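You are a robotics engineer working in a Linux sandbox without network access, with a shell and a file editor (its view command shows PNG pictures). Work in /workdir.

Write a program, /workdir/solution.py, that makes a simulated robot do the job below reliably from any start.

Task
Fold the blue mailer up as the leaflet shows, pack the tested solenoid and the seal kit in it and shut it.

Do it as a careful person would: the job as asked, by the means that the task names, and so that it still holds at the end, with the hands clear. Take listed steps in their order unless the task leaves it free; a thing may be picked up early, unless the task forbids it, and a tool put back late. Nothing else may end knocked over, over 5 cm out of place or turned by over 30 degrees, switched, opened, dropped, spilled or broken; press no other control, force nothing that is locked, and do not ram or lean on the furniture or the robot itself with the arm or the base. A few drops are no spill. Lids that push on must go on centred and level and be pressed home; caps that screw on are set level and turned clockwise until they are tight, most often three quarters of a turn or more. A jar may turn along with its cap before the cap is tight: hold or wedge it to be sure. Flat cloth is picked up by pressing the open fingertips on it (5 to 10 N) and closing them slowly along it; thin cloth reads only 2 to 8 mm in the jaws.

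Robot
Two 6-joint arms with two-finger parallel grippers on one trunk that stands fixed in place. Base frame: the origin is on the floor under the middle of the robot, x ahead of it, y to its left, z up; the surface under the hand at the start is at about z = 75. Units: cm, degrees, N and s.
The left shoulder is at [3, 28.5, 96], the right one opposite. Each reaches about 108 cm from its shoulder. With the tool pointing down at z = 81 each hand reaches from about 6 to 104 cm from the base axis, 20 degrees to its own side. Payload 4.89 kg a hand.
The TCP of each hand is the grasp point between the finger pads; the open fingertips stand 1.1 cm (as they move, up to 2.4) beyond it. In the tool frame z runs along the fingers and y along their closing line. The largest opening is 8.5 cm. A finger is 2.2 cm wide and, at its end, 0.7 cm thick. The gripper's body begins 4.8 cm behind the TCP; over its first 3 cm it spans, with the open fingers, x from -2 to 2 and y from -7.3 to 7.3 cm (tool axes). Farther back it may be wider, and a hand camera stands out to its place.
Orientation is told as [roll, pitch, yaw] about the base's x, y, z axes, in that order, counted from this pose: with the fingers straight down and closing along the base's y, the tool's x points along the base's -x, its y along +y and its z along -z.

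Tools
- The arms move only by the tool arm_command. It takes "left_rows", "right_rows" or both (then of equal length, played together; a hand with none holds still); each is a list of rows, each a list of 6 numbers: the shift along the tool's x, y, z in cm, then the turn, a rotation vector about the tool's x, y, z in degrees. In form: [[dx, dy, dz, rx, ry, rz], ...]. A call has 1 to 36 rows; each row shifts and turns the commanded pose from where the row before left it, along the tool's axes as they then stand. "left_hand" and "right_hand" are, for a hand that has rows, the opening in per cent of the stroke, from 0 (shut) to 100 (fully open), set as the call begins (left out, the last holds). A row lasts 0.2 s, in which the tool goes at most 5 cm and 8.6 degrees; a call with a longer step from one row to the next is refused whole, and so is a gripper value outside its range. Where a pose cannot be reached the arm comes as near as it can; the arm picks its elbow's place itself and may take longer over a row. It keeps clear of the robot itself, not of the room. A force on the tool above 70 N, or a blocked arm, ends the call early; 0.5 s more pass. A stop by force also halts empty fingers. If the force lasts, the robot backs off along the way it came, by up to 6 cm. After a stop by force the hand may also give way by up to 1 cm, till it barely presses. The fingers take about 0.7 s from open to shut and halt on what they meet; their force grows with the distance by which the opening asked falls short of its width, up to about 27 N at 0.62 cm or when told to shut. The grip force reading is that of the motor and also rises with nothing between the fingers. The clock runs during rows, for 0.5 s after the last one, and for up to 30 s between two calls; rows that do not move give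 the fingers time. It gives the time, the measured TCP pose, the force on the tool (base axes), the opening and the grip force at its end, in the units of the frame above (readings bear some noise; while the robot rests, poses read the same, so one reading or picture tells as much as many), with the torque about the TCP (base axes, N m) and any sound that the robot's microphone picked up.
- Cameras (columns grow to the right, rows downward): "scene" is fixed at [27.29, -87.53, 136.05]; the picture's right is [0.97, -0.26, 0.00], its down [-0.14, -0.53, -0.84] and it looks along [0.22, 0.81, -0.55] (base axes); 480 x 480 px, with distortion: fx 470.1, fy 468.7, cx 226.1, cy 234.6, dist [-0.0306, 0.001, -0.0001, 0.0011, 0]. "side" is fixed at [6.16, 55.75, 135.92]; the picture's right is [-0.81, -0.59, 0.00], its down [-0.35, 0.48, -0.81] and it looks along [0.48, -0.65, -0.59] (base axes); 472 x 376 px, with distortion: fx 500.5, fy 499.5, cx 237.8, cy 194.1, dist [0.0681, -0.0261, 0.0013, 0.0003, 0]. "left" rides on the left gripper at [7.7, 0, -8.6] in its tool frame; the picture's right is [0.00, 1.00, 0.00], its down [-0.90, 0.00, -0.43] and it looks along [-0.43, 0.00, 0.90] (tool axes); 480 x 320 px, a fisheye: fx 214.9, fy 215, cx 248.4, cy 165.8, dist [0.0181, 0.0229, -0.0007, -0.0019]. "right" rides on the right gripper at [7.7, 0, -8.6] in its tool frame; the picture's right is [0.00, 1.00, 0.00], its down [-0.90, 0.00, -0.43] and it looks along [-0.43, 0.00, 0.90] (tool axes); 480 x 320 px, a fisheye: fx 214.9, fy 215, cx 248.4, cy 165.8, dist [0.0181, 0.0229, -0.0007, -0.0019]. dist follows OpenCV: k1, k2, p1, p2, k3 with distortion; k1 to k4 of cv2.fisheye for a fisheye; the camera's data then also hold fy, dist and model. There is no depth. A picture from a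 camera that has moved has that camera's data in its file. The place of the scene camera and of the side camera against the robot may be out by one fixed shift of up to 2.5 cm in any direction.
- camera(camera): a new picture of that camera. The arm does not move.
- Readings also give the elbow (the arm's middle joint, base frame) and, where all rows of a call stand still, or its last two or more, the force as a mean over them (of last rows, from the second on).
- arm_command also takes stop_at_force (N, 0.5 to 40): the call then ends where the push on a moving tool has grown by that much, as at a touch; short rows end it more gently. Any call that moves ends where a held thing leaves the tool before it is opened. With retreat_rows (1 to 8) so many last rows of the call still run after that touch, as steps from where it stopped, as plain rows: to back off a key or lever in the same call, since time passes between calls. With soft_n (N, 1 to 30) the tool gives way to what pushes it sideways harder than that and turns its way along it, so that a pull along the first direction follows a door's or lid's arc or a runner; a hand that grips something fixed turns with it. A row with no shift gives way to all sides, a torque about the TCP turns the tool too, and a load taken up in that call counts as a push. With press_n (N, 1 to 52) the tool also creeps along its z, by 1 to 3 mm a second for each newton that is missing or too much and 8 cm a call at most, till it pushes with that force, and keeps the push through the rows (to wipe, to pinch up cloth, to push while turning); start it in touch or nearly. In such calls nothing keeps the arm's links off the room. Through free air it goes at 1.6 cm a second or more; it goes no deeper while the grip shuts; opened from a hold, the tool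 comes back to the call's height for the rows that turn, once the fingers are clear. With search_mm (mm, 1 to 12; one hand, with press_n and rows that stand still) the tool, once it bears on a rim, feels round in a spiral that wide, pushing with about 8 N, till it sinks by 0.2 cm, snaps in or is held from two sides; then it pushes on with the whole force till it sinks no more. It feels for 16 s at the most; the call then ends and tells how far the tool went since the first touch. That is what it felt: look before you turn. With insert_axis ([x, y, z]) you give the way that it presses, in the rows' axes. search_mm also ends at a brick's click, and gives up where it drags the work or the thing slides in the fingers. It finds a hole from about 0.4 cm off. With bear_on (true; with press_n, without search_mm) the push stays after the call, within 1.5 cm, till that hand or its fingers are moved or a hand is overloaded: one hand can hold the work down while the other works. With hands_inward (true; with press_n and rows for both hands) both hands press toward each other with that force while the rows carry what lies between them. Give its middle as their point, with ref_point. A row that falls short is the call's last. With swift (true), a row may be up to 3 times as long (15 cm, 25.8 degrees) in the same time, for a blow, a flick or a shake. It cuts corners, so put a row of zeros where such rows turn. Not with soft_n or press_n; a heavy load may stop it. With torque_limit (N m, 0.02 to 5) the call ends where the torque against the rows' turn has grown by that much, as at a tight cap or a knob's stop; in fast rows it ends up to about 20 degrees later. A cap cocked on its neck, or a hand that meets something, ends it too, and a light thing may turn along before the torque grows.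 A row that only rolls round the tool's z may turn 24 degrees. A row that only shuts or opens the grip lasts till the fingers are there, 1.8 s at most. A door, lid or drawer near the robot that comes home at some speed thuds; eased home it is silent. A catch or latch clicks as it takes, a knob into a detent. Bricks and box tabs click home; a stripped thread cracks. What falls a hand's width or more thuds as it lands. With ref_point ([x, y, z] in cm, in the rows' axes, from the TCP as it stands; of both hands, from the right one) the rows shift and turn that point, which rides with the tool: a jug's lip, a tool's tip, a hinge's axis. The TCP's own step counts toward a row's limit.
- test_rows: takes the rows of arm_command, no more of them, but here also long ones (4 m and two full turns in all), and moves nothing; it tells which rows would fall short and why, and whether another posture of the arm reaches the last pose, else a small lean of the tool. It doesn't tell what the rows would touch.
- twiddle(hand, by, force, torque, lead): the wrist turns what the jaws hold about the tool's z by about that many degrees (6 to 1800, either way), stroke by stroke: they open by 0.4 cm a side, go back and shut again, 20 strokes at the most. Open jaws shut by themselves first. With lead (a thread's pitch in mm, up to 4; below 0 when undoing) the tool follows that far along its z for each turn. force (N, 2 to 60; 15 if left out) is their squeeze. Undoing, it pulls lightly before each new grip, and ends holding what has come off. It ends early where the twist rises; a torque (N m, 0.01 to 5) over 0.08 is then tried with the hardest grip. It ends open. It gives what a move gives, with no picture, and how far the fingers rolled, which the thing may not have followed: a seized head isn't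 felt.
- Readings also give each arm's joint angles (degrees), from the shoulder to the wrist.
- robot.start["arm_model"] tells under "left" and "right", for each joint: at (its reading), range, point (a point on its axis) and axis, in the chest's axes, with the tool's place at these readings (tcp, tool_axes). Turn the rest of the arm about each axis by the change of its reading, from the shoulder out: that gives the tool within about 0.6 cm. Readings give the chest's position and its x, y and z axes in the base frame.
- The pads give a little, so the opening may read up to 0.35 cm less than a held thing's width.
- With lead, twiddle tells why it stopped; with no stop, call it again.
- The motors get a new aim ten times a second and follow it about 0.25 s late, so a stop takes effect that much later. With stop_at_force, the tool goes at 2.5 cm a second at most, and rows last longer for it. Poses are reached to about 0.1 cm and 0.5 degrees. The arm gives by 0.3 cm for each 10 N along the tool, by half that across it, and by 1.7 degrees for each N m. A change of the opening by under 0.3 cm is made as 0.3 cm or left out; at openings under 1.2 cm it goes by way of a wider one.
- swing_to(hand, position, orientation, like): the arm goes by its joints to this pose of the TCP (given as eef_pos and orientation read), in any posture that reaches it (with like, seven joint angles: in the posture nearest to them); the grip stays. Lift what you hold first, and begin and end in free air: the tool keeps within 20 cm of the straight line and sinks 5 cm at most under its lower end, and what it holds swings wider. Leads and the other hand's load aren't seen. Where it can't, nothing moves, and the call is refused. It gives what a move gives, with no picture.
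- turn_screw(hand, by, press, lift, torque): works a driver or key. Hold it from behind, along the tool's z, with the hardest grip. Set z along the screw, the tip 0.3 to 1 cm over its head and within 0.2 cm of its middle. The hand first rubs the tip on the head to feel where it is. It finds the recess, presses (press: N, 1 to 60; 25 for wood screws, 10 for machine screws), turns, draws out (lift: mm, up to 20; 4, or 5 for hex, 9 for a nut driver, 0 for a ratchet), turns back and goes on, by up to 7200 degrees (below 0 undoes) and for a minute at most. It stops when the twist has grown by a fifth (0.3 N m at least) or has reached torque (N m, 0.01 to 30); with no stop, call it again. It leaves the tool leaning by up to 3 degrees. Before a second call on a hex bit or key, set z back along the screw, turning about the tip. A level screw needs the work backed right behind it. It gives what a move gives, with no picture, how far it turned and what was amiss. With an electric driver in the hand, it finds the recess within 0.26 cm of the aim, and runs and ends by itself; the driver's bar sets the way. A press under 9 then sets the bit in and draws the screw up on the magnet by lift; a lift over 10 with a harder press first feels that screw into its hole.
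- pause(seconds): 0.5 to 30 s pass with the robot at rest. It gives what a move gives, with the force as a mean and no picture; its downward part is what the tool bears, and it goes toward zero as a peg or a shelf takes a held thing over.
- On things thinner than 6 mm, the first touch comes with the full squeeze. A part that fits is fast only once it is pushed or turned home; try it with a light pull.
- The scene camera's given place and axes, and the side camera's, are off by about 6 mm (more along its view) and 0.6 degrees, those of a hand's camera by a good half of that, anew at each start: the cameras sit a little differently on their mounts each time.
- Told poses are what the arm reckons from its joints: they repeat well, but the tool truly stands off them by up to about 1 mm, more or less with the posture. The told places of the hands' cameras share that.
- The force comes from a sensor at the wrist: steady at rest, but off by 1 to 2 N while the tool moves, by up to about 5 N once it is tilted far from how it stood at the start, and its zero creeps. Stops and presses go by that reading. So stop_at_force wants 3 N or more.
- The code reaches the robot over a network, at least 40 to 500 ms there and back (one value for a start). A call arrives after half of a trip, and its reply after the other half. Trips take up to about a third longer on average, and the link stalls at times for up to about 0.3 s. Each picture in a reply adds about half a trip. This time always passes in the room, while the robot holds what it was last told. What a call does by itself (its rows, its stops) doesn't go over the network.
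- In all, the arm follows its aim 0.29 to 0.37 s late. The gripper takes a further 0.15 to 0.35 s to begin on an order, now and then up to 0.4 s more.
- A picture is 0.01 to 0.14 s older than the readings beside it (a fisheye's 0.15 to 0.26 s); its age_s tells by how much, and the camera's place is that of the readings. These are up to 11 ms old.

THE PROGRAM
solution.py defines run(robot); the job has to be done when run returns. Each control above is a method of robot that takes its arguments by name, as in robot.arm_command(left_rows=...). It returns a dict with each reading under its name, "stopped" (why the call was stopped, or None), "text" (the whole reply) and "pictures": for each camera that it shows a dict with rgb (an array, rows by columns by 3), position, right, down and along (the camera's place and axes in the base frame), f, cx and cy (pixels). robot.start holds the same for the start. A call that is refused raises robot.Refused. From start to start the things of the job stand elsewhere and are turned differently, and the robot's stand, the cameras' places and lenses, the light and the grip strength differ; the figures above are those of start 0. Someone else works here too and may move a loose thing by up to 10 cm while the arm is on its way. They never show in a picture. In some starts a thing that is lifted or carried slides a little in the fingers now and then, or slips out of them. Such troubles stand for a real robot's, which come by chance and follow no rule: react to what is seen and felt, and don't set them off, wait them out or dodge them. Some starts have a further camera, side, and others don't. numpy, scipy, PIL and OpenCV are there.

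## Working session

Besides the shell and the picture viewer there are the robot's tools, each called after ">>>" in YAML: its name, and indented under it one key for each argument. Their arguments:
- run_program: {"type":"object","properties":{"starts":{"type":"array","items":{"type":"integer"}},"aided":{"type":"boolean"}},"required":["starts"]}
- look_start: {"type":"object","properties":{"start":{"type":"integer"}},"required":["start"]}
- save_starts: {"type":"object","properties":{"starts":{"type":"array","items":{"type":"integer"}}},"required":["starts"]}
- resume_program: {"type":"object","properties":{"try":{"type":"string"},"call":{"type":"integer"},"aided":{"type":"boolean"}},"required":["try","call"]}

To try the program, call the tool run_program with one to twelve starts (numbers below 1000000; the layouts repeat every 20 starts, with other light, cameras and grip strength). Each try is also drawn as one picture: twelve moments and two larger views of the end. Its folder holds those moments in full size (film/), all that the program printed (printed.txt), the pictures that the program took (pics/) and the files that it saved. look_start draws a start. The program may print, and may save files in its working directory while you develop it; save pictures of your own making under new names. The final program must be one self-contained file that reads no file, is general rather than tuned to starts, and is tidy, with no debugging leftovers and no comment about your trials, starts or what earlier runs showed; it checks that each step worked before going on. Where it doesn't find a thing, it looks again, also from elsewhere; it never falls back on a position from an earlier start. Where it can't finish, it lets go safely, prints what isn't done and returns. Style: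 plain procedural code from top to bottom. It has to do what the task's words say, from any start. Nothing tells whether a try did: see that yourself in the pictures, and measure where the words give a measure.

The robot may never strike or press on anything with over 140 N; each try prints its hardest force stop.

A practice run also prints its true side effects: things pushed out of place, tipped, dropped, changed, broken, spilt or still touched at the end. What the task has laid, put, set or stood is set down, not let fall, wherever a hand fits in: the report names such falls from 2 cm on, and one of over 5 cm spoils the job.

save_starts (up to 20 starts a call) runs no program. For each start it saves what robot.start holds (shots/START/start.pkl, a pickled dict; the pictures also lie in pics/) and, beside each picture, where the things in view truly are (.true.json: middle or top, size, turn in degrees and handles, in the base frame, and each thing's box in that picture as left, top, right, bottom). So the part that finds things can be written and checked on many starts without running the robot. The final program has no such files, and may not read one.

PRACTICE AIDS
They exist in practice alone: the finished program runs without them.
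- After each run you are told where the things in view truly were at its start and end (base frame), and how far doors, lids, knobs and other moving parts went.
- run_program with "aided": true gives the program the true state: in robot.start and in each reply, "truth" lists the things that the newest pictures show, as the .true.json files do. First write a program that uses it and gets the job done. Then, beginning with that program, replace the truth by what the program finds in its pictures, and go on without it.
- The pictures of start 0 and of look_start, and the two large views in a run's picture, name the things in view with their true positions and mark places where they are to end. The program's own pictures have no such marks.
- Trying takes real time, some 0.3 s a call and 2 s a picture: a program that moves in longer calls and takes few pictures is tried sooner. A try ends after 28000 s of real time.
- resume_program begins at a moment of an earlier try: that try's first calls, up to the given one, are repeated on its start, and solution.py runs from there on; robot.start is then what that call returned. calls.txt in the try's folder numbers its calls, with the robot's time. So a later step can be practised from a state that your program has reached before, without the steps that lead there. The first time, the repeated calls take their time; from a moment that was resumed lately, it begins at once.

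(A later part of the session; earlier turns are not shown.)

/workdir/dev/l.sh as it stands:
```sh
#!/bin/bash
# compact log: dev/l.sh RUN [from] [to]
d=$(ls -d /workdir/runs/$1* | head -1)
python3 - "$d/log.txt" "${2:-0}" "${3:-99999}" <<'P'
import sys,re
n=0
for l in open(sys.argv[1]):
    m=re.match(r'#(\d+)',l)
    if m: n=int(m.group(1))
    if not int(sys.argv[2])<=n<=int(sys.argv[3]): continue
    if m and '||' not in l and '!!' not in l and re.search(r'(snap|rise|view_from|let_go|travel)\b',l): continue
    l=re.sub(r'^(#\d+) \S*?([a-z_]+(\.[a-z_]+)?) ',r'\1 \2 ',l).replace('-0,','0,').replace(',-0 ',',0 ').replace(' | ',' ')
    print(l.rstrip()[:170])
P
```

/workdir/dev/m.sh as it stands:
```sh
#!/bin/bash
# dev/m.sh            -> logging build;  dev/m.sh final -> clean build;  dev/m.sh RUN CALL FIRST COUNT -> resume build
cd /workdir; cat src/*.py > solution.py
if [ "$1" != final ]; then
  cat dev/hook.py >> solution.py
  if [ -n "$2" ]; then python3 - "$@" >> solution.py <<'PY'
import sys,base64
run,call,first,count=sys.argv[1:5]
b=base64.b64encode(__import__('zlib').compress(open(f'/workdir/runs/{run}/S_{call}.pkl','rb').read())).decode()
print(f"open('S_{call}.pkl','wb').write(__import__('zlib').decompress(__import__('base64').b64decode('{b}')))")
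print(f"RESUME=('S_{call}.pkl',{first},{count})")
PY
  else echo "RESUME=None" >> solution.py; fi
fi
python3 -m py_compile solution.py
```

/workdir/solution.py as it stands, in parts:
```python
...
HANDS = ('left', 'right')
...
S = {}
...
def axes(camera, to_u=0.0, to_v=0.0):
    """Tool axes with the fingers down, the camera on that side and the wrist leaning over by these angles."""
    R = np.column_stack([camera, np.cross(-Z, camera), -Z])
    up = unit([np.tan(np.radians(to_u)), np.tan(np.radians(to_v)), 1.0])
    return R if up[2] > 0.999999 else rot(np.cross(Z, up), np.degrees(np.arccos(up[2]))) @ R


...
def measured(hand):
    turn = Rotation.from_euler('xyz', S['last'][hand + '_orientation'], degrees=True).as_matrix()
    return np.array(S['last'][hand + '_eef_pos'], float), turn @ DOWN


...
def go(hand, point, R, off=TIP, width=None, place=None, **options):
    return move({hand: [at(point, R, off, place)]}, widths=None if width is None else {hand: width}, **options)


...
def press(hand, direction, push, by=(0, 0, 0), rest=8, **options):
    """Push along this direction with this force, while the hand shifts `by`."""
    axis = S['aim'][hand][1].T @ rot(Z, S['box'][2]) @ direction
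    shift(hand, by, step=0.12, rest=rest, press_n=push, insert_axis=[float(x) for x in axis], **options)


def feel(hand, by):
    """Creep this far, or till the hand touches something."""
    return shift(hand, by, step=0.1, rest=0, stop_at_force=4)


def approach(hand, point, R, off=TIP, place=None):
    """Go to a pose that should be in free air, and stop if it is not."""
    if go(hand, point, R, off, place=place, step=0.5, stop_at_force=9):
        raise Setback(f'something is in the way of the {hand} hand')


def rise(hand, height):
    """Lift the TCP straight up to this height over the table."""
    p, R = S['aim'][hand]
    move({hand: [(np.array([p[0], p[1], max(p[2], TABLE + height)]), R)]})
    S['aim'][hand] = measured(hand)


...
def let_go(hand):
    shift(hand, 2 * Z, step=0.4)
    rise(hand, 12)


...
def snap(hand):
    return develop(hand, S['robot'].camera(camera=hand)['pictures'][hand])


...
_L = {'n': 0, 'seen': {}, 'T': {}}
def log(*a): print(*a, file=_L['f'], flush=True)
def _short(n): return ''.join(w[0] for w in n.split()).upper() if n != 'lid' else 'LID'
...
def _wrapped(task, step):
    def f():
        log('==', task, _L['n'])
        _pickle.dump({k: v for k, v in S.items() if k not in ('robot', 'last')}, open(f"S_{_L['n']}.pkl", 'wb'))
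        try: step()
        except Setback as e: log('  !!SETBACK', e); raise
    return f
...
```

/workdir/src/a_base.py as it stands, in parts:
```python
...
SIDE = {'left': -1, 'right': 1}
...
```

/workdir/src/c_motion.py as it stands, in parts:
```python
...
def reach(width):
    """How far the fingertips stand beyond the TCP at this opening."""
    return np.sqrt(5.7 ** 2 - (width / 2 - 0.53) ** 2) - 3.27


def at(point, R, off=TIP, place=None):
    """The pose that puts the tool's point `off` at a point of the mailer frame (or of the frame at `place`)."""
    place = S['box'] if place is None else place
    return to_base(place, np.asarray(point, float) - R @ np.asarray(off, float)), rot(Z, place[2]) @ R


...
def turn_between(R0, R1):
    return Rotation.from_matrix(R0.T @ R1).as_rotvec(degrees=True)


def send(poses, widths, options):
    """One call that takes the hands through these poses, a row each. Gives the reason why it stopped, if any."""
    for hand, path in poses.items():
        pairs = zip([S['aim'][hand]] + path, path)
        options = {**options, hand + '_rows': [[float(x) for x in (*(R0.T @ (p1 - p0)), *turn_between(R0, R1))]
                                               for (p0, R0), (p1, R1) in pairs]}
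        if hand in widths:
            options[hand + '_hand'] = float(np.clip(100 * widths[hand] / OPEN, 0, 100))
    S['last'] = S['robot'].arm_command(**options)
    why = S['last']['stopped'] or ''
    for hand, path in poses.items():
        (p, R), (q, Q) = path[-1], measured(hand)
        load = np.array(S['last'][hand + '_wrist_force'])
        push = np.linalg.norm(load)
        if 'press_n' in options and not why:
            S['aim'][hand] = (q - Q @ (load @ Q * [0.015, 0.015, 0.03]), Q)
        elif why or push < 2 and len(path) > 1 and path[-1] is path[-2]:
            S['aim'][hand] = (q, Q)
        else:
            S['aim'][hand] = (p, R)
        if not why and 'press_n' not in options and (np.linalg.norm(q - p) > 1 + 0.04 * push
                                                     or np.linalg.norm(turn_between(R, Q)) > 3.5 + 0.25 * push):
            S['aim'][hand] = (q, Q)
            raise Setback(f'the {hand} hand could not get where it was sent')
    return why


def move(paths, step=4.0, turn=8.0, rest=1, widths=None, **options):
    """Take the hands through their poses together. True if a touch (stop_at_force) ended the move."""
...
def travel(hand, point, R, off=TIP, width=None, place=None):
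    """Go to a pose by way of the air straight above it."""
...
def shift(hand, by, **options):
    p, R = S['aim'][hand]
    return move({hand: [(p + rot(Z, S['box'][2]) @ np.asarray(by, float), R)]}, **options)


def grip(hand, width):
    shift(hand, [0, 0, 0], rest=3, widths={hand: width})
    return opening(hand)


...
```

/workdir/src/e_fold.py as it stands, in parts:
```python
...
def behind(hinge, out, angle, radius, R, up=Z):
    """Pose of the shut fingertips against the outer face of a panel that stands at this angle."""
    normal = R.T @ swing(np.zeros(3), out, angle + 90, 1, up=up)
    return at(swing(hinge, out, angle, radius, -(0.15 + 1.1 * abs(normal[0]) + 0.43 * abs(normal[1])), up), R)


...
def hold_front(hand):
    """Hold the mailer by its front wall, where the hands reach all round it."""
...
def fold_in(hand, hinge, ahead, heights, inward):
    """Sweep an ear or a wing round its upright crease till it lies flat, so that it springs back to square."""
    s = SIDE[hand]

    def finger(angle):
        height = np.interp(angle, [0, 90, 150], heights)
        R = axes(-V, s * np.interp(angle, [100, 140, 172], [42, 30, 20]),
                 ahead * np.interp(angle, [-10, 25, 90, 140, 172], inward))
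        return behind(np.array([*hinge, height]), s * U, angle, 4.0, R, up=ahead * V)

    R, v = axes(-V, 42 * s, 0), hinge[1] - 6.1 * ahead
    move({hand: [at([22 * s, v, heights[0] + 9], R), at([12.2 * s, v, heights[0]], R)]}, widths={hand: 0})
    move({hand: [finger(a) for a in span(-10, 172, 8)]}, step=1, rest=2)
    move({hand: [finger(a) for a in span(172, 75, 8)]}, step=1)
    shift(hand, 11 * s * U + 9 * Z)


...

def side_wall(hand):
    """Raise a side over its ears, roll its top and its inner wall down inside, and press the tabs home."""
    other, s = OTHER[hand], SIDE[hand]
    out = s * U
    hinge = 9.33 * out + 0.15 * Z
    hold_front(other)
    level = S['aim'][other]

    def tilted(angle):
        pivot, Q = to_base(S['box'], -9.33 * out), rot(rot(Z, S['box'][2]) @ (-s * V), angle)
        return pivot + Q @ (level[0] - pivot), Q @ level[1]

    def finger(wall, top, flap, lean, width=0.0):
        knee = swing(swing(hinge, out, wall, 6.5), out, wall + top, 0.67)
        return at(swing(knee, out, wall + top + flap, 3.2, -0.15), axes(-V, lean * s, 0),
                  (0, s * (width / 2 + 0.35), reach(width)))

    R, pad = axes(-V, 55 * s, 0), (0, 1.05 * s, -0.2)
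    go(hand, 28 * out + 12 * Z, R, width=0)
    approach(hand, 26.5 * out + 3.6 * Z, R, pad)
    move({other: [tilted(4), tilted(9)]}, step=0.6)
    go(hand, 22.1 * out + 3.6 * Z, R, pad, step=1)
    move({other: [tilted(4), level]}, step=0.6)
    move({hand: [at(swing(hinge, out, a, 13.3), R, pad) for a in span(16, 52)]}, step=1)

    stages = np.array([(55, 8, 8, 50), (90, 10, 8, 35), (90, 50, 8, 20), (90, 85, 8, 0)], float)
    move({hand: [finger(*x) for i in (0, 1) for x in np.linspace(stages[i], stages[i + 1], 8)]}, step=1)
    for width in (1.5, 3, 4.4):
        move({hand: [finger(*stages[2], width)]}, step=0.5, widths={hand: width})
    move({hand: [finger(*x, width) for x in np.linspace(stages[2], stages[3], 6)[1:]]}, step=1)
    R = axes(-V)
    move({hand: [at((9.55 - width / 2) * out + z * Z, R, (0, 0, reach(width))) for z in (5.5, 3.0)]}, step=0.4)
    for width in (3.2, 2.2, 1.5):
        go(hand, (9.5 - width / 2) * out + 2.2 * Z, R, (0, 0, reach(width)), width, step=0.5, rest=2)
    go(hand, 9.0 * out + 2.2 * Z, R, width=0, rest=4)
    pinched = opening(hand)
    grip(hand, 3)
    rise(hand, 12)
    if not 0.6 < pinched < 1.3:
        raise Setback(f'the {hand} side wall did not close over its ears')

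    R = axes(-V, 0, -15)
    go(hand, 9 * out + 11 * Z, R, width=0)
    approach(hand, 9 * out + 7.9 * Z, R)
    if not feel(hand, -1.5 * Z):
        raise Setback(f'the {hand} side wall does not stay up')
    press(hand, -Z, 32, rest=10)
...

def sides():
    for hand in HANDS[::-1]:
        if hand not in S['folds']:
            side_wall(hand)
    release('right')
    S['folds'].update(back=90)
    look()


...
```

```bash
cd /workdir; sed -n '1,3p' runs/043_start14/calls.txt | cut -c1-200; wc -l runs/043_start14/calls.txt; grep -n "^24[5-9]\|^25[0-2]" runs/043_start14/calls.txt | cut -c1-200; grep -i -n "heard\|click" runs/043_start14/calls.txt runs/043_start14/log.txt | head -5; grep -n "heard" dev/lib.py; cat runs/032_start14/log.txt | cut -c1-220 | head -14
```

```text
1 1.1 s arm_command
2 2.4 s arm_command
3 4.7 s arm_command
276 runs/043_start14/calls.txt
245:245 580.8 s arm_command
246:246 583.2 s arm_command
247:247 584.5 s arm_command
248:248 585.8 s arm_command
249:249 587.9 s arm_command
250:250 590.4 s arm_command
251:251 593.3 s arm_command
252:252 595.2 s arm_command
#0 start | l -22.9,-0.1,13.4 F0,0,0 w2.99 | r 21.4,-5.6,15.5 F-1,-1,0 w2.99 || LBE=90 LFE=90 LIW=100 LLW=5 LOW=90 LWT=80 RBE=90 RIW=100 ROW=90 RWT=79 box [50.2, 0.2, 75.1] -91
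['stopped', 'text', 't', 'left_eef_pos', 'left_orientation', 'left_wrist_force', 'left_moment', 'left_grip_width', 'left_finger_force', 'left_joint angles', 'left_elbow', 'right_eef_pos', 'right_orientation', 'right_wris
   SOUND 3 heard: click, click
#3 touch | r 8.9,0.0,7.2 F0,1,2 STOP touch || BW=88 FW=90 TF=3
#4 press | r 8.9,0.0,7.1 F1,-0,8 ||
[('right wall top', 80.4), ('right inner wall', 98.9), ('right outer wall', 89.7)]
#5 press | r 8.9,0.0,7.1 F0,-1,17 || RIW=96 RWT=84
[('right wall top', 83.5), ('right inner wall', 95.8), ('right outer wall', 89.7)]
#6 press | r 8.9,0.0,7.0 F0,-2,24 || RIW=90 RWT=90
[('right wall top', 90.5), ('right inner wall', 89.9), ('right outer wall', 90.0)]
   SOUND 7 heard: click, click
#7 press | r 8.8,0.0,7.0 F1,-4,36 || RIW=86 RWT=94
[('right wall top', 94.1), ('right outer wall', 90.4), ('right inner wall', 86.3)]
t: 410.0
```

```bash
cd /workdir; cat > dev/x.sh <<'E'
#!/bin/bash
# dev/x.sh RUN PKLCALL CALL  (experiment in dev/x.py, function x)
cd /workdir; dev/m.sh $1 $2 0 1
cat dev/x.py >> solution.py
cat >> solution.py <<P

def _x():
    _L['n'] = $3; S['aim'] = {h: measured(h) for h in HANDS}; x()
JOB = [('x', _wrapped('x', _x))]
P
python3 -m py_compile solution.py
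E
chmod +x dev/x.sh; cat > dev/x.py <<'E'
def ang(*names):
    log('    ', {_short(n): round(t['now'], 1) for n, t in _L['T'].items() if _short(n) in names and 'now' in t})
def x():
    hand='left'; out=-U
    ang('LWT','LIW','BW','FW','LBE','LFE','LOW')
    rise(hand,12)
    R=axes(-U,0,-15)
    go(hand, 8.6*out+11*Z, R, width=0)
    approach(hand, 8.6*out+7.9*Z, R)
    feel(hand,-1.5*Z)
    for f in (8,16,24,32,45):
        press(hand,-Z,f); ang('LWT','LIW','BW','FW','LBE','LFE','LOW')
    let_go(hand); ang('LWT','LIW','BW','FW','LBE','LFE','LOW')
    go(hand,[-1,0,9],axes(-V,25,0),width=8.5); snap(hand)
E
dev/x.sh 043_start14 193 246
```

```text
(no output)
```

>>> resume_program:
  try: "043_start14"
  call: 246
  aided: true

```text
start 14: the program ran to its end; ended at 611 s after 12 calls; force stops 0; side effects: post box front is still touched; picture: runs/044_start14/film.png
truly, at the start (base frame, cm): blue mailer middle [53.2, -4.6, 75.1], turned -94.0 degrees; tested solenoid middle [44.4, 29.2, 76.2], turned -102.0 degrees; blue mailer inside top [53.6, -4.6, 75.3], turned -94.0 degrees; seal kit middle [63.7, -27.4, 75.9], turned 180.0 degrees; red spool middle [53.5, -45.1, 77.6], turned -90.0 degrees; gold spool middle [53.5, -49.7, 77.5], turned -90.0 degrees; blue mailer left inner wall middle [54.5, 15.1, 75.1], turned to 0.0 degrees (shut 90.0, open 0.0); black spool middle [53.5, -54.3, 77.4], turned -90.0 degrees; blue mailer left wall top middle [54.3, 11.5, 75.1], turned to 0.0 degrees (shut 90.0, open 0.0); blue mailer left outer wall middle [54.0, 8.0, 75.1], turned to -0.0 degrees (shut 90.0, open 0.0); blue spring middle [46.0, -45.1, 76.7], turned -90.0 degrees; blue mailer left front ear middle [45.2, 7.4, 75.1],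 turned to -0.0 degrees (shut 90.0, open 0.0); blue mailer right inner wall middle [52.0, -24.3, 75.1], turned to 0.0 degrees (shut 90.0, open 0.0); blue mailer left back ear middle [62.7, 6.3, 75.1], turned to 0.0 degrees (shut 90.0, open 0.0); silver spool middle [53.5, -58.9, 77.3], turned -90.0 degrees; green spring middle [46.0, -49.7, 76.6], turned -90.0 degrees
truly, at the end (base frame, cm): blue mailer middle [51.0, -3.7, 76.1], turned -92.0 degrees; tested solenoid middle [61.8, 29.5, 76.2], turned -90.0 degrees; blue mailer inside top [51.4, -3.7, 76.2], turned -92.0 degrees; seal kit middle [69.0, -28.6, 75.9], turned -180.0 degrees; blue mailer front wall middle [45.4, -3.8, 79.3], turned to 91.3 degrees (shut 90.0, open 0.0); blue mailer left wall top middle [51.2, 4.8, 83.6], turned to 67.3 degrees (shut 90.0, open 0.0); blue mailer right front ear middle [47.6, -12.9, 78.2], turned to 89.3 degrees (shut 90.0, open 0.0); blue mailer left inner wall middle [51.1, 2.7, 81.1], turned to 73.5 degrees (shut 90.0, open 0.0); blue mailer left front ear middle [48.1, 5.1, 80.0], turned to 89.6 degrees (shut 90.0, open 0.0); blue mailer left outer wall middle [51.2, 5.4, 80.3], turned to 88.1 degrees (shut 90.0, open 0.0); blue mailer right inner wall middle [50.7, -14.9, 82.1], turned to 61.5 degrees (shut 90.0, open 0.0); blue mailer left back ear middle [54.6, 4.9, 80.3], turned to 89.4 degrees (shut 90.0, open 0.0); blue mailer right outer wall middle [50.7, -15.3, 77.4], turned to 50.2 degrees (shut 90.0, open 0.0); blue mailer lid middle [57.7, -5.1, 88.0], turned to -0.5 degrees (shut 90.0, open 0.0); blue mailer right back ear middle [54.1, -13.1, 78.5], turned to 88.6 degrees (shut 90.0, open 0.0); blue mailer left lid wing middle [58.0, 5.5, 89.1], turned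 to 0.0 degrees (shut 90.0, open 0.0)
truly, parts that move: blue mailer left inner wall turns from 90 (shut) to 0 (open) degrees: 0 at the start, 0 to 110.1 on the way, 73.5 at the end; blue mailer left wall top turns from 90 (shut) to 0 (open) degrees: 0 at the start, 0 to 93.5 on the way, 67.3 at the end; blue mailer left outer wall turns from 90 (shut) to 0 (open) degrees: -0 at the start, -0 to 90.4 on the way, 88.1 at the end; blue mailer left front ear turns from 90 (shut) to 0 (open) degrees: -0 at the start, -67.4 to 169.9 on the way, 89.6 at the end; blue mailer right inner wall turns from 90 (shut) to 0 (open) degrees: 0 at the start, 0 to 111 on the way, 61.5 at the end; blue mailer left back ear turns from 90 (shut) to 0 (open) degrees: 0 at the start, -37.2 to 168.7 on the way, 89.4 at the end; blue mailer right lid wing turns from 90 (shut) to 0 (open) degrees: 0.1 at the start, 0.1 to 8.7 on the way, 8.7 at the end; blue mailer left lid wing turns from 90 (shut) to 0 (open) degrees: 0.1 at the start, 0 to 0.1 on the way, 0 at the end
Could not x: the left hand could not get where it was sent
```

```bash
cd /workdir; dev/l.sh 044
```

```text
== x 193
     {'LIW': 109.4, 'LOW': 89.9, 'LWT': 69.4, 'LFE': 89.5, 'LBE': 89.5, 'FW': 89.9}
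#247 x.rise l -9.0,0.0,9.5 F0,0,0 w3.04 || FW=90 LBE=90 LFE=90 LIW=109 LOW=90 LWT=69 RBE=89 RFE=89 RIW=62 ROW=50 RWT=42 box[50.3,-3.1,75.2]-90 kit[69.0,-28.6,75.9]-180 so
#248 _x.x l -8.6,-0.1,10.9 F0,0,0
#249 x.approach l -8.6,0.0,8.0 F0,-1,0
#250 x.feel l -8.6,0.0,7.1 F0,0,2 touch
#251 x.press l -8.6,0.0,7.0 F-1,-1,8
     {'LIW': 108.9, 'LOW': 89.9, 'LWT': 69.6, 'LFE': 89.5, 'LBE': 89.5, 'FW': 89.9}
#252 x.press l -8.5,0.0,7.0 F-3,-3,17
     {'LIW': 108.8, 'LOW': 90.0, 'LWT': 69.6, 'LFE': 89.6, 'LBE': 89.6, 'FW': 89.8}
#253 x.press l -8.5,0.0,7.0 F-3,-5,24
     {'LIW': 109.0, 'LOW': 90.3, 'LWT': 69.4, 'LFE': 89.9, 'LBE': 89.9, 'FW': 89.8}
#254 x.press l -8.5,0.0,7.0 F-3,-4,30
     {'LIW': 109.3, 'LOW': 90.3, 'LWT': 69.0, 'LFE': 89.9, 'LBE': 89.8, 'FW': 89.7}
#255 x.press l -8.5,0.1,6.9 F-5,-7,45
     {'LIW': 109.3, 'LOW': 90.4, 'LWT': 69.0, 'LFE': 90.0, 'LBE': 90.0, 'FW': 89.6}
     {'LIW': 108.6, 'LOW': 89.8, 'LWT': 69.6, 'LFE': 89.5, 'LBE': 89.5, 'FW': 89.9}
#258 _x.x l -3.9,-0.5,9.2 F-45,-20,13 || LIW=74 box[51.0,-3.7,76.1]-92t6
  !!SETBACK the left hand could not get where it was sent
```

```bash
cd /workdir; cat > dev/x.py <<'E'
def ang(*names):
    log('    ', {_short(n): round(t['now'], 1) for n, t in _L['T'].items() if _short(n) in names and 'now' in t})
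def x():
    hand='left' if _L['n']>230 else 'right'; s=SIDE[hand]; out=s*U; k=hand[0].upper()
    A=lambda: ang(k+'WT',k+'IW','BW',k+'OW')
    R=axes(-V,-7*s,0)
    for w in (4.4,3.4,2.6,2.0):
        go(hand, 9.52*out+5.6*Z, R, (0,-s*w/2,reach(w)-3.75), w, step=0.5, rest=2); A()
    w=1.4
    go(hand, 9.52*out+5.6*Z, R, (0,-s*w/2,reach(w)-3.75), 1.2, step=0.5, rest=4); A()
    for i in range(4):
        shift(hand,-0.25*Z,step=0.1); A()
    grip(hand,0); A()
    for i in range(3):
        shift(hand,-0.25*Z,step=0.1); A()
    grip(hand,3); A()
    rise(hand,12); A()
E
dev/x.sh 043_start14 193 209
```

```text
(no output)
```

>>> resume_program:
  try: "043_start14"
  call: 209
  aided: true

```text
start 14: the program ran to its end; ended at 525 s after 14 calls; force stops 0; side effects: post box front is still touched; post box right inner is still touched; picture: runs/045_start14/film.png
truly, at the start (base frame, cm): blue mailer middle [53.2, -4.6, 75.1], turned -94.0 degrees; tested solenoid middle [44.4, 29.2, 76.2], turned -102.0 degrees; blue mailer inside top [53.6, -4.6, 75.3], turned -94.0 degrees; seal kit middle [63.7, -27.4, 75.9], turned 180.0 degrees; red spool middle [53.5, -45.1, 77.6], turned -90.0 degrees; gold spool middle [53.5, -49.7, 77.5], turned -90.0 degrees; blue mailer left inner wall middle [54.5, 15.1, 75.1], turned to 0.0 degrees (shut 90.0, open 0.0); black spool middle [53.5, -54.3, 77.4], turned -90.0 degrees; blue mailer left wall top middle [54.3, 11.5, 75.1], turned to 0.0 degrees (shut 90.0, open 0.0); blue mailer left outer wall middle [54.0, 8.0, 75.1], turned to -0.0 degrees (shut 90.0, open 0.0); blue spring middle [46.0, -45.1, 76.7], turned -90.0 degrees; blue mailer left front ear middle [45.2, 7.4, 75.1],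 turned to -0.0 degrees (shut 90.0, open 0.0); blue mailer right inner wall middle [52.0, -24.3, 75.1], turned to 0.0 degrees (shut 90.0, open 0.0); blue mailer left back ear middle [62.7, 6.3, 75.1], turned to 0.0 degrees (shut 90.0, open 0.0); silver spool middle [53.5, -58.9, 77.3], turned -90.0 degrees; green spring middle [46.0, -49.7, 76.6], turned -90.0 degrees
truly, at the end (base frame, cm): blue mailer middle [50.1, -3.1, 75.2], turned -90.0 degrees; tested solenoid middle [61.8, 29.5, 76.2], turned -90.0 degrees; blue mailer inside top [50.5, -3.1, 75.3], turned -90.0 degrees; seal kit middle [69.0, -28.6, 75.9], turned -180.0 degrees; blue mailer right outer wall middle [50.1, -12.4, 78.4], turned to 89.3 degrees (shut 90.0, open 0.0); blue mailer right inner wall middle [50.1, -11.2, 78.8], turned to 106.0 degrees (shut 90.0, open 0.0); blue mailer right wall top middle [50.1, -12.2, 81.8], turned to 62.3 degrees (shut 90.0, open 0.0); blue mailer right front ear middle [47.0, -12.1, 78.3], turned to 89.5 degrees (shut 90.0, open 0.0); blue mailer right back ear middle [53.6, -12.1, 78.5], turned to 89.4 degrees (shut 90.0, open 0.0); blue mailer front wall middle [44.5, -3.1, 78.4], turned to 90.2 degrees (shut 90.0, open 0.0); blue mailer left front ear middle [47.0, 5.9, 78.3], turned to 89.7 degrees (shut 90.0, open 0.0); blue mailer left back ear middle [53.6, 6.0, 78.5], turned to 89.0 degrees (shut 90.0, open 0.0); blue mailer back wall middle [56.1, -3.1, 78.4], turned to 83.2 degrees (shut 90.0, open 0.0); blue mailer right lid wing middle [56.9, -13.6, 87.1], turned to 8.7 degrees (shut 90.0, open 0.0); blue mailer left outer wall middle [50.1, 9.5, 75.2], turned to 0.5 degrees (shut 90.0, open 0.0); blue mailer left wall top middle [50.1, 13.1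, 75.2], turned to 0.8 degrees (shut 90.0, open 0.0)
truly, parts that move: blue mailer left inner wall turns from 90 (shut) to 0 (open) degrees: 0 at the start, 0 to 0.2 on the way, 0.1 at the end; blue mailer left wall top turns from 90 (shut) to 0 (open) degrees: 0 at the start, 0 to 0.8 on the way, 0.8 at the end; blue mailer left outer wall turns from 90 (shut) to 0 (open) degrees: -0 at the start, -0 to 8 on the way, 0.5 at the end; blue mailer left front ear turns from 90 (shut) to 0 (open) degrees: -0 at the start, -67.4 to 169.9 on the way, 89.7 at the end; blue mailer right inner wall turns from 90 (shut) to 0 (open) degrees: 0 at the start, 0 to 111.2 on the way, 106 at the end; blue mailer left back ear turns from 90 (shut) to 0 (open) degrees: 0 at the start, -37.2 to 168.7 on the way, 89 at the end; blue mailer right lid wing turns from 90 (shut) to 0 (open) degrees: 0.1 at the start, 0.1 to 8.7 on the way, 8.7 at the end; blue mailer left lid wing turns from 90 (shut) to 0 (open) degrees: 0.1 at the start, 0 to 0.1 on the way, 0 at the end
Could not x: the right hand could not get where it was sent
```

```bash
cd /workdir; dev/l.sh 045 | sed 's/||.*//'
```

```text
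== x 193
#210 _x.x r 7.8,0.1,1.5 F1,1,1 w4.45 
     {'RIW': 73.1, 'RWT': 77.5, 'ROW': 90.4, 'BW': 83.0}
#211 _x.x r 8.3,-0.1,1.5 F1,1,0 w3.48 
     {'RIW': 80.9, 'RWT': 78.3, 'ROW': 90.4, 'BW': 83.2}
#212 _x.x r 8.7,-0.0,1.6 F2,1,-2 w2.55 
     {'RIW': 89.4, 'RWT': 78.2, 'ROW': 90.4, 'BW': 83.2}
#213 _x.x r 9.0,0.0,1.8 F1,0,2 w1.92 
     {'RIW': 103.6, 'RWT': 70.1, 'ROW': 90.4, 'BW': 83.3}
#214 _x.x r 9.3,-0.0,1.8 F0,0,0 w1.33 
     {'RIW': 111.2, 'RWT': 68.8, 'ROW': 90.4, 'BW': 83.3}
#215 _x.x r 9.2,-0.0,1.8 F0,-1,6 w1.35
     {'RIW': 110.5, 'RWT': 69.5, 'ROW': 90.4, 'BW': 83.3}
#216 _x.x r 9.2,0.0,1.8 F2,-2,10 w1.4
     {'RIW': 109.2, 'RWT': 70.9, 'ROW': 90.4, 'BW': 83.3}
#217 _x.x r 9.2,0.0,1.5 F2,-1,11 w1.4 
     {'RIW': 108.5, 'RWT': 71.5, 'ROW': 90.4, 'BW': 83.3}
#218 _x.x r 9.2,0.1,1.4 F1,0,12 w1.35
     {'RIW': 107.9, 'RWT': 72.2, 'ROW': 90.4, 'BW': 83.3}
#219 x.grip r 9.2,0.1,1.3 F5,-1,14 w1.25
     {'RIW': 109.2, 'RWT': 70.9, 'ROW': 90.4, 'BW': 83.3}
#220 _x.x r 9.2,0.1,1.3 F6,-2,20 w1.25
     {'RIW': 109.3, 'RWT': 70.8, 'ROW': 90.4, 'BW': 83.3}
#221 _x.x r 9.2,0.1,1.3 F8,-3,26 w1.25
     {'RIW': 109.1, 'RWT': 71.0, 'ROW': 90.4, 'BW': 83.3}
#222 _x.x r 9.2,0.1,1.3 F8,-6,33 w1.25
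     {'RIW': 108.6, 'RWT': 71.5, 'ROW': 90.4, 'BW': 83.3}
#223 x.grip r 9.0,0.1,1.4 F-1,0,0 w2.96 
  !!SETBACK the right hand could not get where it was sent
```

```bash
cd /workdir; python3 - <<'E'
p='src/e_fold.py'; s=open(p).read()
s=s.replace('''def side_wall(hand):
''','''def square_back(hand):
    """Nudge the back wall in: while it leans outward, its ears stand too high for the sides to roll over them."""
    s = SIDE[hand]
    R = axes(s * U, 15 * s, 25)
    travel(hand, [22 * s, 12, 12], R, width=0)
    move({hand: [at([19 * s, 12, 6], R), at([4 * s, 11, 6], R), behind(np.array([4 * s, 5.65, 0.15]), V, 80, 5.6, R)]})
    feel(hand, -1.6 * V)
    shift(hand, 4 * V, step=1, rest=0)
    shift(hand, 18 * s * U, rest=0)
    rise(hand, 14)


def side_wall(hand):
''')
s=s.replace('''    hold_front(other)
    level =''','''    hold_front(other)
    if other not in S['folds']:
        square_back(hand)
    level =''')
a=s.index("    for width in (3.2, 2.2, 1.5):"); b=s.index("    pinched = opening")
s=s[:a]+'''    R = axes(-V, -6 * s, 0)
    for width in (3.4, 2.6, 2.0, 1.1):
        go(hand, 9.52 * out + 5.6 * Z, R, (0, -s * max(width, 1.3) / 2, reach(width) - 3.75), width, step=0.5, rest=3)
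    shift(hand, -0.6 * Z, step=0.15)
'''+s[b:]
s=s.replace("if not 0.6 < pinched < 1.3:","if not 0.6 < pinched < 1.6:")
open(p,'w').write(s)
p='src/c_motion.py'; s=open(p).read()
s=s.replace('''        if not why and 'press_n' not in options and (np.linalg.norm(q - p) > 1 + 0.04 * push
                                                     or np.linalg.norm(turn_between(R, Q)) > 3.5 + 0.25 * push):
            S['aim'][hand] = (q, Q)
''','''        short = np.linalg.norm(q - p) > 1 + 0.04 * push or np.linalg.norm(turn_between(R, Q)) > 3.5 + 0.25 * push
        if short and not why and 'press_n' not in options and np.abs(options[hand + '_rows']).max() > 0.01:
            S['aim'][hand] = (q, Q)
''')
open(p,'w').write(s)
E
dev/m.sh 043_start14 193 6 5
```

```text
(no output)
```

>>> resume_program:
  try: "043_start14"
  call: 193
  aided: true

```text
start 14: the program ran to its end; ended at 533 s after 30 calls; force stops 0; side effects: post box front is still touched; picture: runs/046_start14/film.png
truly, at the start (base frame, cm): blue mailer middle [53.2, -4.6, 75.1], turned -94.0 degrees; tested solenoid middle [44.4, 29.2, 76.2], turned -102.0 degrees; blue mailer inside top [53.6, -4.6, 75.3], turned -94.0 degrees; seal kit middle [63.7, -27.4, 75.9], turned 180.0 degrees; red spool middle [53.5, -45.1, 77.6], turned -90.0 degrees; gold spool middle [53.5, -49.7, 77.5], turned -90.0 degrees; blue mailer left inner wall middle [54.5, 15.1, 75.1], turned to 0.0 degrees (shut 90.0, open 0.0); black spool middle [53.5, -54.3, 77.4], turned -90.0 degrees; blue mailer left wall top middle [54.3, 11.5, 75.1], turned to 0.0 degrees (shut 90.0, open 0.0); blue mailer left outer wall middle [54.0, 8.0, 75.1], turned to -0.0 degrees (shut 90.0, open 0.0); blue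 spring middle [46.0, -45.1, 76.7], turned -90.0 degrees; blue mailer left front ear middle [45.2, 7.4, 75.1], turned to -0.0 degrees (shut 90.0, open 0.0); blue mailer right inner wall middle [52.0, -24.3, 75.1], turned to 0.0 degrees (shut 90.0, open 0.0); blue mailer left back ear middle [62.7, 6.3, 75.1], turned to 0.0 degrees (shut 90.0, open 0.0); silver spool middle [53.5, -58.9, 77.3], turned -90.0 degrees; green spring middle [46.0, -49.7, 76.6], turned -90.0 degrees
truly, at the end (base frame, cm): blue mailer middle [50.1, -3.2, 75.4], turned -90.0 degrees; tested solenoid middle [61.8, 29.5, 76.2], turned -90.0 degrees; blue mailer inside top [50.5, -3.2, 75.6], turned -90.0 degrees; seal kit middle [69.0, -28.6, 75.9], turned -180.0 degrees; blue mailer right inner wall middle [50.0, -13.8, 83.1], turned to 66.4 degrees (shut 90.0, open 0.0); blue mailer front wall middle [44.5, -3.1, 78.6], turned to 90.3 degrees (shut 90.0, open 0.0); blue mailer left front ear middle [47.0, 5.9, 78.3], turned to 89.7 degrees (shut 90.0, open 0.0); blue mailer right wall top middle [50.0, -16.5, 81.2], turned to 30.2 degrees (shut 90.0, open 0.0); blue mailer right lid wing middle [58.6, -12.9, 87.4], turned to 44.0 degrees (shut 90.0, open 0.0); blue mailer right back ear middle [54.5, -12.3, 79.5], turned to 86.0 degrees (shut 90.0, open 0.0); blue mailer right front ear middle [46.9, -12.1, 78.7], turned to 91.1 degrees (shut 90.0, open 0.0); blue mailer right outer wall middle [50.0, -14.5, 78.3], turned to 51.4 degrees (shut 90.0, open 0.0); blue mailer left back ear middle [54.6, 5.9, 79.0], turned to 89.0 degrees (shut 90.0, open 0.0); blue mailer left outer wall middle [50.2, 9.4, 75.1], turned to 1.6 degrees (shut 90.0, open 0.0); blue mailer lid middle [60.2,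 -3.0, 86.5], turned to 0.0 degrees (shut 90.0, open 0.0); blue mailer back wall middle [57.0, -3.2, 78.4], turned to 68.2 degrees (shut 90.0, open 0.0)
truly, parts that move: blue mailer left inner wall turns from 90 (shut) to 0 (open) degrees: 0 at the start, 0 to 0.2 on the way, 0.1 at the end; blue mailer left wall top turns from 90 (shut) to 0 (open) degrees: 0 at the start, 0 to 0.6 on the way, 0.6 at the end; blue mailer left outer wall turns from 90 (shut) to 0 (open) degrees: -0 at the start, -0 to 8.1 on the way, 1.6 at the end; blue mailer left front ear turns from 90 (shut) to 0 (open) degrees: -0 at the start, -67.4 to 169.9 on the way, 89.7 at the end; blue mailer right inner wall turns from 90 (shut) to 0 (open) degrees: 0 at the start, 0 to 111.9 on the way, 66.4 at the end; blue mailer left back ear turns from 90 (shut) to 0 (open) degrees: 0 at the start, -37.2 to 168.7 on the way, 89 at the end; blue mailer right lid wing turns from 90 (shut) to 0 (open) degrees: 0.1 at the start, 0.1 to 44.2 on the way, 44 at the end; blue mailer left lid wing turns from 90 (shut) to 0 (open) degrees: 0.1 at the start, 0 to 0.1 on the way, 0 at the end
Could not roll the side walls: the right side wall did not close over its ears
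```

```bash
cd /workdir; dev/l.sh 046 | grep -v "release\|clasp"
```

```text
== roll the side walls 193
#199 side_wall.square_back r 4.0,7.1,5.5 F-1,-2,-1 || BW=92
#200 square_back.feel r 4.1,5.9,5.5 F0,-1,-1 touch || FW=92 LID=4 box[50.0,-3.1,75.4]-91t2
#201 side_wall.square_back r 4.1,9.9,5.4 F-1,-2,-1 || LID=1
#202 side_wall.square_back r 22.0,9.8,5.5 F0,-2,-1
#204 sides.side_wall r 28.0,0.0,12.1 F-2,-5,2
#205 side_wall.approach r 24.8,-0.1,1.2 F-2,-5,2
#206 sides.side_wall l -4.4,-5.7,4.4 F0,-1,1 w0.29 || LOW=8 box[50.0,-2.9,76.7]-90t9
#207 sides.side_wall r 20.5,-0.1,1.2 F-2,-5,2
#208 sides.side_wall l -3.7,-5.6,3.6 F-1,1,4 w0.29 || BW=90 LOW=1 RIW=5 ROW=11 RWT=6 box[50.2,-3.1,75.2]-90
#209 sides.side_wall r 15.9,-0.0,8.2 F0,-5,1 || ROW=50
#210 sides.side_wall r 6.5,-0.0,8.8 F2,-1,2 || BW=67 RBE=95 RIW=13 RLW=44 ROW=90 RWT=45
#211 sides.side_wall r 7.2,-0.0,8.6 F0,-2,3 w1.48
#212 sides.side_wall r 7.9,0.1,8.2 F0,-1,3 w2.99 || RWT=48
#213 sides.side_wall r 8.5,-0.0,7.8 F0,-1,3 w4.39
#214 sides.side_wall r 7.9,0.0,6.6 F1,0,5 w4.45 || RBE=100 RIW=34 RWT=61
#215 sides.side_wall r 7.4,0.0,3.5 F4,-5,22 w4.91 || RBE=91 RIW=104 RWT=34
#216 sides.side_wall r 7.7,0.0,2.6 F-11,-2,25 w5.67 || RIW=110 RWT=30
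#217 sides.side_wall r 7.9,0.1,2.6 F-16,-3,22 w5.67 || FW=90
#218 sides.side_wall r 8.1,0.0,2.6 F-21,-1,18 w5.64 || box[50.2,-3.5,75.1]-90
#219 sides.side_wall r 8.3,-0.0,2.6 F-27,-3,19 w5.64
#220 sides.side_wall r 8.3,-0.0,1.9 F-26,-2,15 w6.03 || box[50.2,-3.8,75.2]-91
#221 side_wall.grip r 7.7,-0.2,2.1 F-2,0,1 w5.88 || RWT=27 box[50.1,-3.3,75.2]-91
#222 side_wall.rise r 9.2,0.0,9.4 F0,1,-1 w2.99 !!STOP stopped in row 4 (right hand): the held thing left the tool; the commanded  || RBE=86 RIW=67 ROW=51 RWT=30
  !!SETBACK the right side wall did not close over its ears
```

```bash
cd /workdir; python3 - <<'E'
p='src/e_fold.py'; s=open(p).read()
s=s.replace('''    move({hand: [at([19 * s, 12, 6], R), at([4 * s, 11, 6], R), behind(np.array([4 * s, 5.65, 0.15]), V, 80, 5.6, R)]})
    feel(hand, -1.6 * V)
''','''    move({hand: [at([19 * s, 12, 6], R), at([4 * s, 11, 6], R)]})
    move({hand: [behind(np.array([4 * s, 5.65, 0.15]), V, 89, 5.6, R)]}, step=0.6, rest=2)
''')
a=s.index("def side_wall(hand):"); b=s.index("def sides():")
t=s[a:b]
t=t.replace("    hinge = 9.33 * out + 0.15 * Z\n","    front = -1.6 * V\n    hinge = front + 9.33 * out + 0.15 * Z\n")
t=t.replace("go(hand, 28 * out + 12 * Z","go(hand, front + 28 * out + 12 * Z").replace("approach(hand, 26.5 * out","approach(hand, front + 26.5 * out").replace("go(hand, 22.1 * out","go(hand, front + 22.1 * out")
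t=t.replace("at((9.55 - width / 2) * out","at(front + (9.55 - width / 2) * out").replace("go(hand, 9.52 * out","go(hand, front + 9.52 * out")
s=s[:a]+t+s[b:]
open(p,'w').write(s)
E
dev/m.sh 043_start14 193 6 5
```

```text
(no output)
```

>>> resume_program:
  try: "043_start14"
  call: 193
  aided: true

```text
start 14: the program ran to its end; ended at 532 s after 30 calls; force stops 0; side effects: post box front is still touched; picture: runs/047_start14/film.png
truly, at the start (base frame, cm): blue mailer middle [53.2, -4.6, 75.1], turned -94.0 degrees; tested solenoid middle [44.4, 29.2, 76.2], turned -102.0 degrees; blue mailer inside top [53.6, -4.6, 75.3], turned -94.0 degrees; seal kit middle [63.7, -27.4, 75.9], turned 180.0 degrees; red spool middle [53.5, -45.1, 77.6], turned -90.0 degrees; gold spool middle [53.5, -49.7, 77.5], turned -90.0 degrees; blue mailer left inner wall middle [54.5, 15.1, 75.1], turned to 0.0 degrees (shut 90.0, open 0.0); black spool middle [53.5, -54.3, 77.4], turned -90.0 degrees; blue mailer left wall top middle [54.3, 11.5, 75.1], turned to 0.0 degrees (shut 90.0, open 0.0); blue mailer left outer wall middle [54.0, 8.0, 75.1], turned to -0.0 degrees (shut 90.0, open 0.0); blue spring middle [46.0, -45.1, 76.7], turned -90.0 degrees; blue mailer left front ear middle [45.2, 7.4, 75.1], turned to -0.0 degrees (shut 90.0, open 0.0); blue mailer right inner wall middle [52.0, -24.3, 75.1], turned to 0.0 degrees (shut 90.0, open 0.0); blue mailer left back ear middle [62.7, 6.3, 75.1], turned to 0.0 degrees (shut 90.0, open 0.0); silver spool middle [53.5, -58.9, 77.3], turned -90.0 degrees; green spring middle [46.0, -49.7, 76.6], turned -90.0 degrees
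truly, at the end (base frame, cm): blue mailer middle [50.2, -3.2, 75.3], turned -90.0 degrees; tested solenoid middle [61.8, 29.5, 76.2], turned -90.0 degrees; blue mailer inside top [50.6, -3.2, 75.4], turned -90.0 degrees; seal kit middle [69.0, -28.6, 75.9], turned -180.0 degrees; blue mailer right inner wall middle [50.2, -13.8, 82.8], turned to 66.4 degrees (shut 90.0, open 0.0); blue mailer front wall middle [44.5, -3.1, 78.5], turned to 89.8 degrees (shut 90.0, open 0.0); blue mailer left front ear middle [47.1, 5.9, 78.3], turned to 89.7 degrees (shut 90.0, open 0.0); blue mailer right wall top middle [50.2, -16.6, 80.8], turned to 31.4 degrees (shut 90.0, open 0.0); blue mailer right front ear middle [47.0, -12.1, 78.5], turned to 91.1 degrees (shut 90.0, open 0.0); blue mailer right outer wall middle [50.2, -14.5, 77.9], turned to 51.4 degrees (shut 90.0, open 0.0); blue mailer right back ear middle [54.7, -12.4, 79.2], turned to 84.1 degrees (shut 90.0, open 0.0); blue mailer right lid wing middle [58.8, -13.0, 87.1], turned to 44.2 degrees (shut 90.0, open 0.0); blue mailer left back ear middle [54.7, 5.9, 79.0], turned to 89.0 degrees (shut 90.0, open 0.0); blue mailer left outer wall middle [50.3, 9.4, 75.2], turned to 0.8 degrees (shut 90.0, open 0.0); blue mailer back wall middle [57.1, -3.2, 78.3], turned to 68.1 degrees (shut 90.0, open 0.0); blue mailer left wall top middle [50.3, 13.0, 75.2], turned to 0.7 degrees (shut 90.0, open 0.0)
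truly, parts that move: blue mailer left inner wall turns from 90 (shut) to 0 (open) degrees: 0 at the start, 0 to 0.1 on the way, 0.1 at the end; blue mailer left wall top turns from 90 (shut) to 0 (open) degrees: 0 at the start, 0 to 0.7 on the way, 0.7 at the end; blue mailer left outer wall turns from 90 (shut) to 0 (open) degrees: -0 at the start, -0 to 8.1 on the way, 0.8 at the end; blue mailer left front ear turns from 90 (shut) to 0 (open) degrees: -0 at the start, -0 to 89.8 on the way, 89.7 at the end; blue mailer right inner wall turns from 90 (shut) to 0 (open) degrees: 0 at the start, 0 to 112 on the way, 66.4 at the end; blue mailer left back ear turns from 90 (shut) to 0 (open) degrees: 0 at the start, 0 to 89.1 on the way, 89 at the end; blue mailer right lid wing turns from 90 (shut) to 0 (open) degrees: 8.6 at the start, 8.6 to 44.3 on the way, 44.2 at the end; blue mailer left lid wing turns from 90 (shut) to 0 (open) degrees: 0 at the start, 0 to 0 on the way, 0 at the end
Could not roll the side walls: the right side wall did not close over its ears
```

```bash
cd /workdir; dev/l.sh 047 | grep -v "release\|clasp"
```

```text
== roll the side walls 193
#199 side_wall.square_back r 3.9,10.9,5.9 F-1,-2,-1
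#200 side_wall.square_back r 3.9,6.3,5.6 F-1,-1,0 || BW=92 LID=4
#201 side_wall.square_back r 4.0,10.2,5.7 F0,-2,-1 || LID=1
#202 side_wall.square_back r 22.0,10.2,5.7 F-1,-2,-1
#204 sides.side_wall r 28.0,-1.6,12.0 F-2,-5,2
#205 side_wall.approach r 24.9,-1.6,1.2 F-2,-6,2
#206 sides.side_wall l -4.5,-5.7,4.6 F0,0,1 w0.29 || LOW=8 box[50.2,-2.9,76.7]-90t9
#207 sides.side_wall r 20.5,-1.6,1.2 F-2,-5,2
#208 sides.side_wall l -3.8,-5.6,3.7 F-2,-1,4 w0.29 || LOW=1 RIW=6 ROW=12 RWT=6 box[50.2,-3.0,75.2]-90
#209 sides.side_wall r 16.0,-1.6,8.2 F0,-5,1 || ROW=50
#210 sides.side_wall r 6.5,-1.6,8.8 F2,-1,2 || BW=67 RBE=95 RIW=12 RLW=44 ROW=90 RWT=46
#211 sides.side_wall r 7.2,-1.5,8.6 F0,-2,3 w1.48
#212 sides.side_wall r 7.9,-1.6,8.2 F0,-1,2 w2.99
#213 sides.side_wall r 8.5,-1.5,7.8 F0,-2,3 w4.39
#214 sides.side_wall r 7.9,-1.5,6.6 F1,0,4 w4.45 || RBE=100 RIW=33 RWT=62
#215 sides.side_wall r 7.4,-1.5,3.6 F6,-4,23 w4.91 || RBE=92 RIW=103 RWT=34
#216 sides.side_wall r 7.7,-1.5,2.5 F-11,-4,24 w5.72 || RBE=89 RIW=109 RWT=30
#217 sides.side_wall r 7.9,-1.5,2.5 F-17,-1,19 w5.72 || box[50.3,-3.3,75.1]-90
#218 sides.side_wall r 8.1,-1.5,2.5 F-20,-1,16 w5.67
#219 sides.side_wall r 8.3,-1.5,2.5 F-27,-2,17 w5.67 || box[50.3,-3.7,75.1]-91
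#220 sides.side_wall r 8.3,-1.5,1.9 F-28,-3,15 w6.01
#221 side_wall.grip r 7.6,-1.7,2.0 F-2,0,1 w5.88 || RIW=112 RWT=27 box[50.2,-3.2,75.2]-91
#222 side_wall.rise r 9.2,-1.5,9.3 F1,0,0 w2.96 !!STOP stopped in row 4 (right hand): the held thing left the tool; the commanded  || RBE=84 RIW=68 ROW=57 RWT=31
#223 side_wall.rise r 9.2,-1.6,9.6 F0,1,0 w2.96 || ROW=51
  !!SETBACK the right side wall did not close over its ears
```

```bash
cd /workdir; python3 - <<'E'
p='src/e_fold.py'; s=open(p).read()
a=s.index("def square_back(hand):"); b=s.index("def side_wall(hand):")
s=s[:a]+'''def square_back(hand):
    """Nudge the lid all but upright. Farther back the ears stand too high, farther in the wings catch the sides."""
    s = SIDE[hand]
    R, hinge = axes(-V, 10 * s, 22), np.array([3 * s, 5.65, 0.15])
    travel(hand, [24 * s, 12, 15], R, width=0)
    move({hand: [at([3 * s, 12, 15], R)]}, rest=0)
    move({hand: [behind(hinge, V, angle, 15.5, R) for angle in (80, 88.5)]}, step=0.4, rest=3)
    move({hand: [at([u * s, 12, 15], R) for u in (3, 24)]}, step=2.5)


'''+s[b:]
s=s.replace("s * np.interp(angle, [100, 140, 172], [42, 30, 20])","s * np.interp(angle, [75, 100, 140, 172], [49, 42, 30, 20])")
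s=s.replace("R, v = axes(-V, 42 * s, 0), hinge[1]","R, v = axes(-V, 49 * s, 0), hinge[1]")
open(p,'w').write(s)
E
dev/m.sh 043_start14 157 5 6
```

```text
(no output)
```

>>> resume_program:
  try: "043_start14"
  call: 157
  aided: true

```text
start 14: the program ran to its end; ended at 707 s after 153 calls; force stops 0; side effects: none; picture: runs/048_start14/film.png
truly, at the start (base frame, cm): blue mailer middle [53.2, -4.6, 75.1], turned -94.0 degrees; tested solenoid middle [44.4, 29.2, 76.2], turned -102.0 degrees; blue mailer inside top [53.6, -4.6, 75.3], turned -94.0 degrees; seal kit middle [63.7, -27.4, 75.9], turned 180.0 degrees; red spool middle [53.5, -45.1, 77.6], turned -90.0 degrees; gold spool middle [53.5, -49.7, 77.5], turned -90.0 degrees; blue mailer left inner wall middle [54.5, 15.1, 75.1], turned to 0.0 degrees (shut 90.0, open 0.0); black spool middle [53.5, -54.3, 77.4], turned -90.0 degrees; blue mailer left wall top middle [54.3, 11.5, 75.1], turned to 0.0 degrees (shut 90.0, open 0.0); blue mailer left outer wall middle [54.0, 8.0, 75.1], turned to -0.0 degrees (shut 90.0, open 0.0); blue spring middle [46.0, -45.1, 76.7], turned -90.0 degrees; blue mailer left front ear middle [45.2, 7.4, 75.1], turned to -0.0 degrees (shut 90.0, open 0.0); blue mailer right inner wall middle [52.0, -24.3, 75.1], turned to 0.0 degrees (shut 90.0, open 0.0); blue mailer left back ear middle [62.7, 6.3, 75.1], turned to 0.0 degrees (shut 90.0, open 0.0); silver spool middle [53.5, -58.9, 77.3], turned -90.0 degrees; green spring middle [46.0, -49.7, 76.6], turned -90.0 degrees
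truly, at the end (base frame, cm): blue mailer middle [50.2, -2.7, 75.1], turned -90.0 degrees; tested solenoid middle [49.9, 0.7, 76.5], turned -89.0 degrees; blue mailer inside top [50.6, -2.7, 75.3], turned -90.0 degrees; seal kit middle [50.7, -4.9, 76.2], turned -180.0 degrees; blue mailer tuck flap middle [55.8, -2.7, 95.5], turned to 3.3 degrees (shut 90.0, open 0.0); blue mailer right lid wing middle [56.0, -13.3, 87.2], turned to 0.0 degrees (shut 90.0, open 0.0); blue mailer left lid wing middle [55.9, 7.9, 87.2], turned to 0.0 degrees (shut 90.0, open 0.0); blue mailer lid middle [55.9, -2.7, 87.1], turned to 0.5 degrees (shut 90.0, open 0.0); blue mailer right wall top middle [50.2, -11.8, 81.6], turned to 93.0 degrees (shut 90.0, open 0.0); blue mailer left wall top middle [50.2, 6.3, 81.6], turned to 91.5 degrees (shut 90.0, open 0.0); blue mailer right outer wall middle [50.2, -12.1, 78.4], turned to 89.6 degrees (shut 90.0, open 0.0); blue mailer right inner wall middle [50.2, -11.4, 78.4], turned to 86.4 degrees (shut 90.0, open 0.0); blue mailer right back ear middle [53.4, -11.7, 78.3], turned to 89.5 degrees (shut 90.0, open 0.0); blue mailer right front ear middle [47.1, -11.8, 78.3], turned to 89.5 degrees (shut 90.0, open 0.0); blue mailer left outer wall middle [50.2, 6.6, 78.4], turned to 89.6 degrees (shut 90.0, open 0.0); blue mailer left inner wall middle [50.2, 5.9, 78.4], turned to 87.9 degrees (shut 90.0, open 0.0)
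truly, parts that move: blue mailer left inner wall turns from 90 (shut) to 0 (open) degrees: 0 at the start, 0 to 109.2 on the way, 87.9 at the end; blue mailer left wall top turns from 90 (shut) to 0 (open) degrees: 0 at the start, 0 to 99.4 on the way, 91.5 at the end; blue mailer left outer wall turns from 90 (shut) to 0 (open) degrees: -0 at the start, -0 to 90.4 on the way, 89.6 at the end; blue mailer left front ear turns from 90 (shut) to 0 (open) degrees: -0 at the start, -67.4 to 171.6 on the way, 89.5 at the end; blue mailer right inner wall turns from 90 (shut) to 0 (open) degrees: 0 at the start, 0 to 107 on the way, 86.4 at the end; blue mailer left back ear turns from 90 (shut) to 0 (open) degrees: 0 at the start, -37.2 to 167.8 on the way, 89.5 at the end; blue mailer right lid wing turns from 90 (shut) to 0 (open) degrees: 0.1 at the start, 0 to 0.1 on the way, 0 at the end; blue mailer left lid wing turns from 90 (shut) to 0 (open) degrees: 0.1 at the start, 0 to 0.1 on the way, 0 at the end
Could not pack the solenoid: the mailer does not look as it should
```

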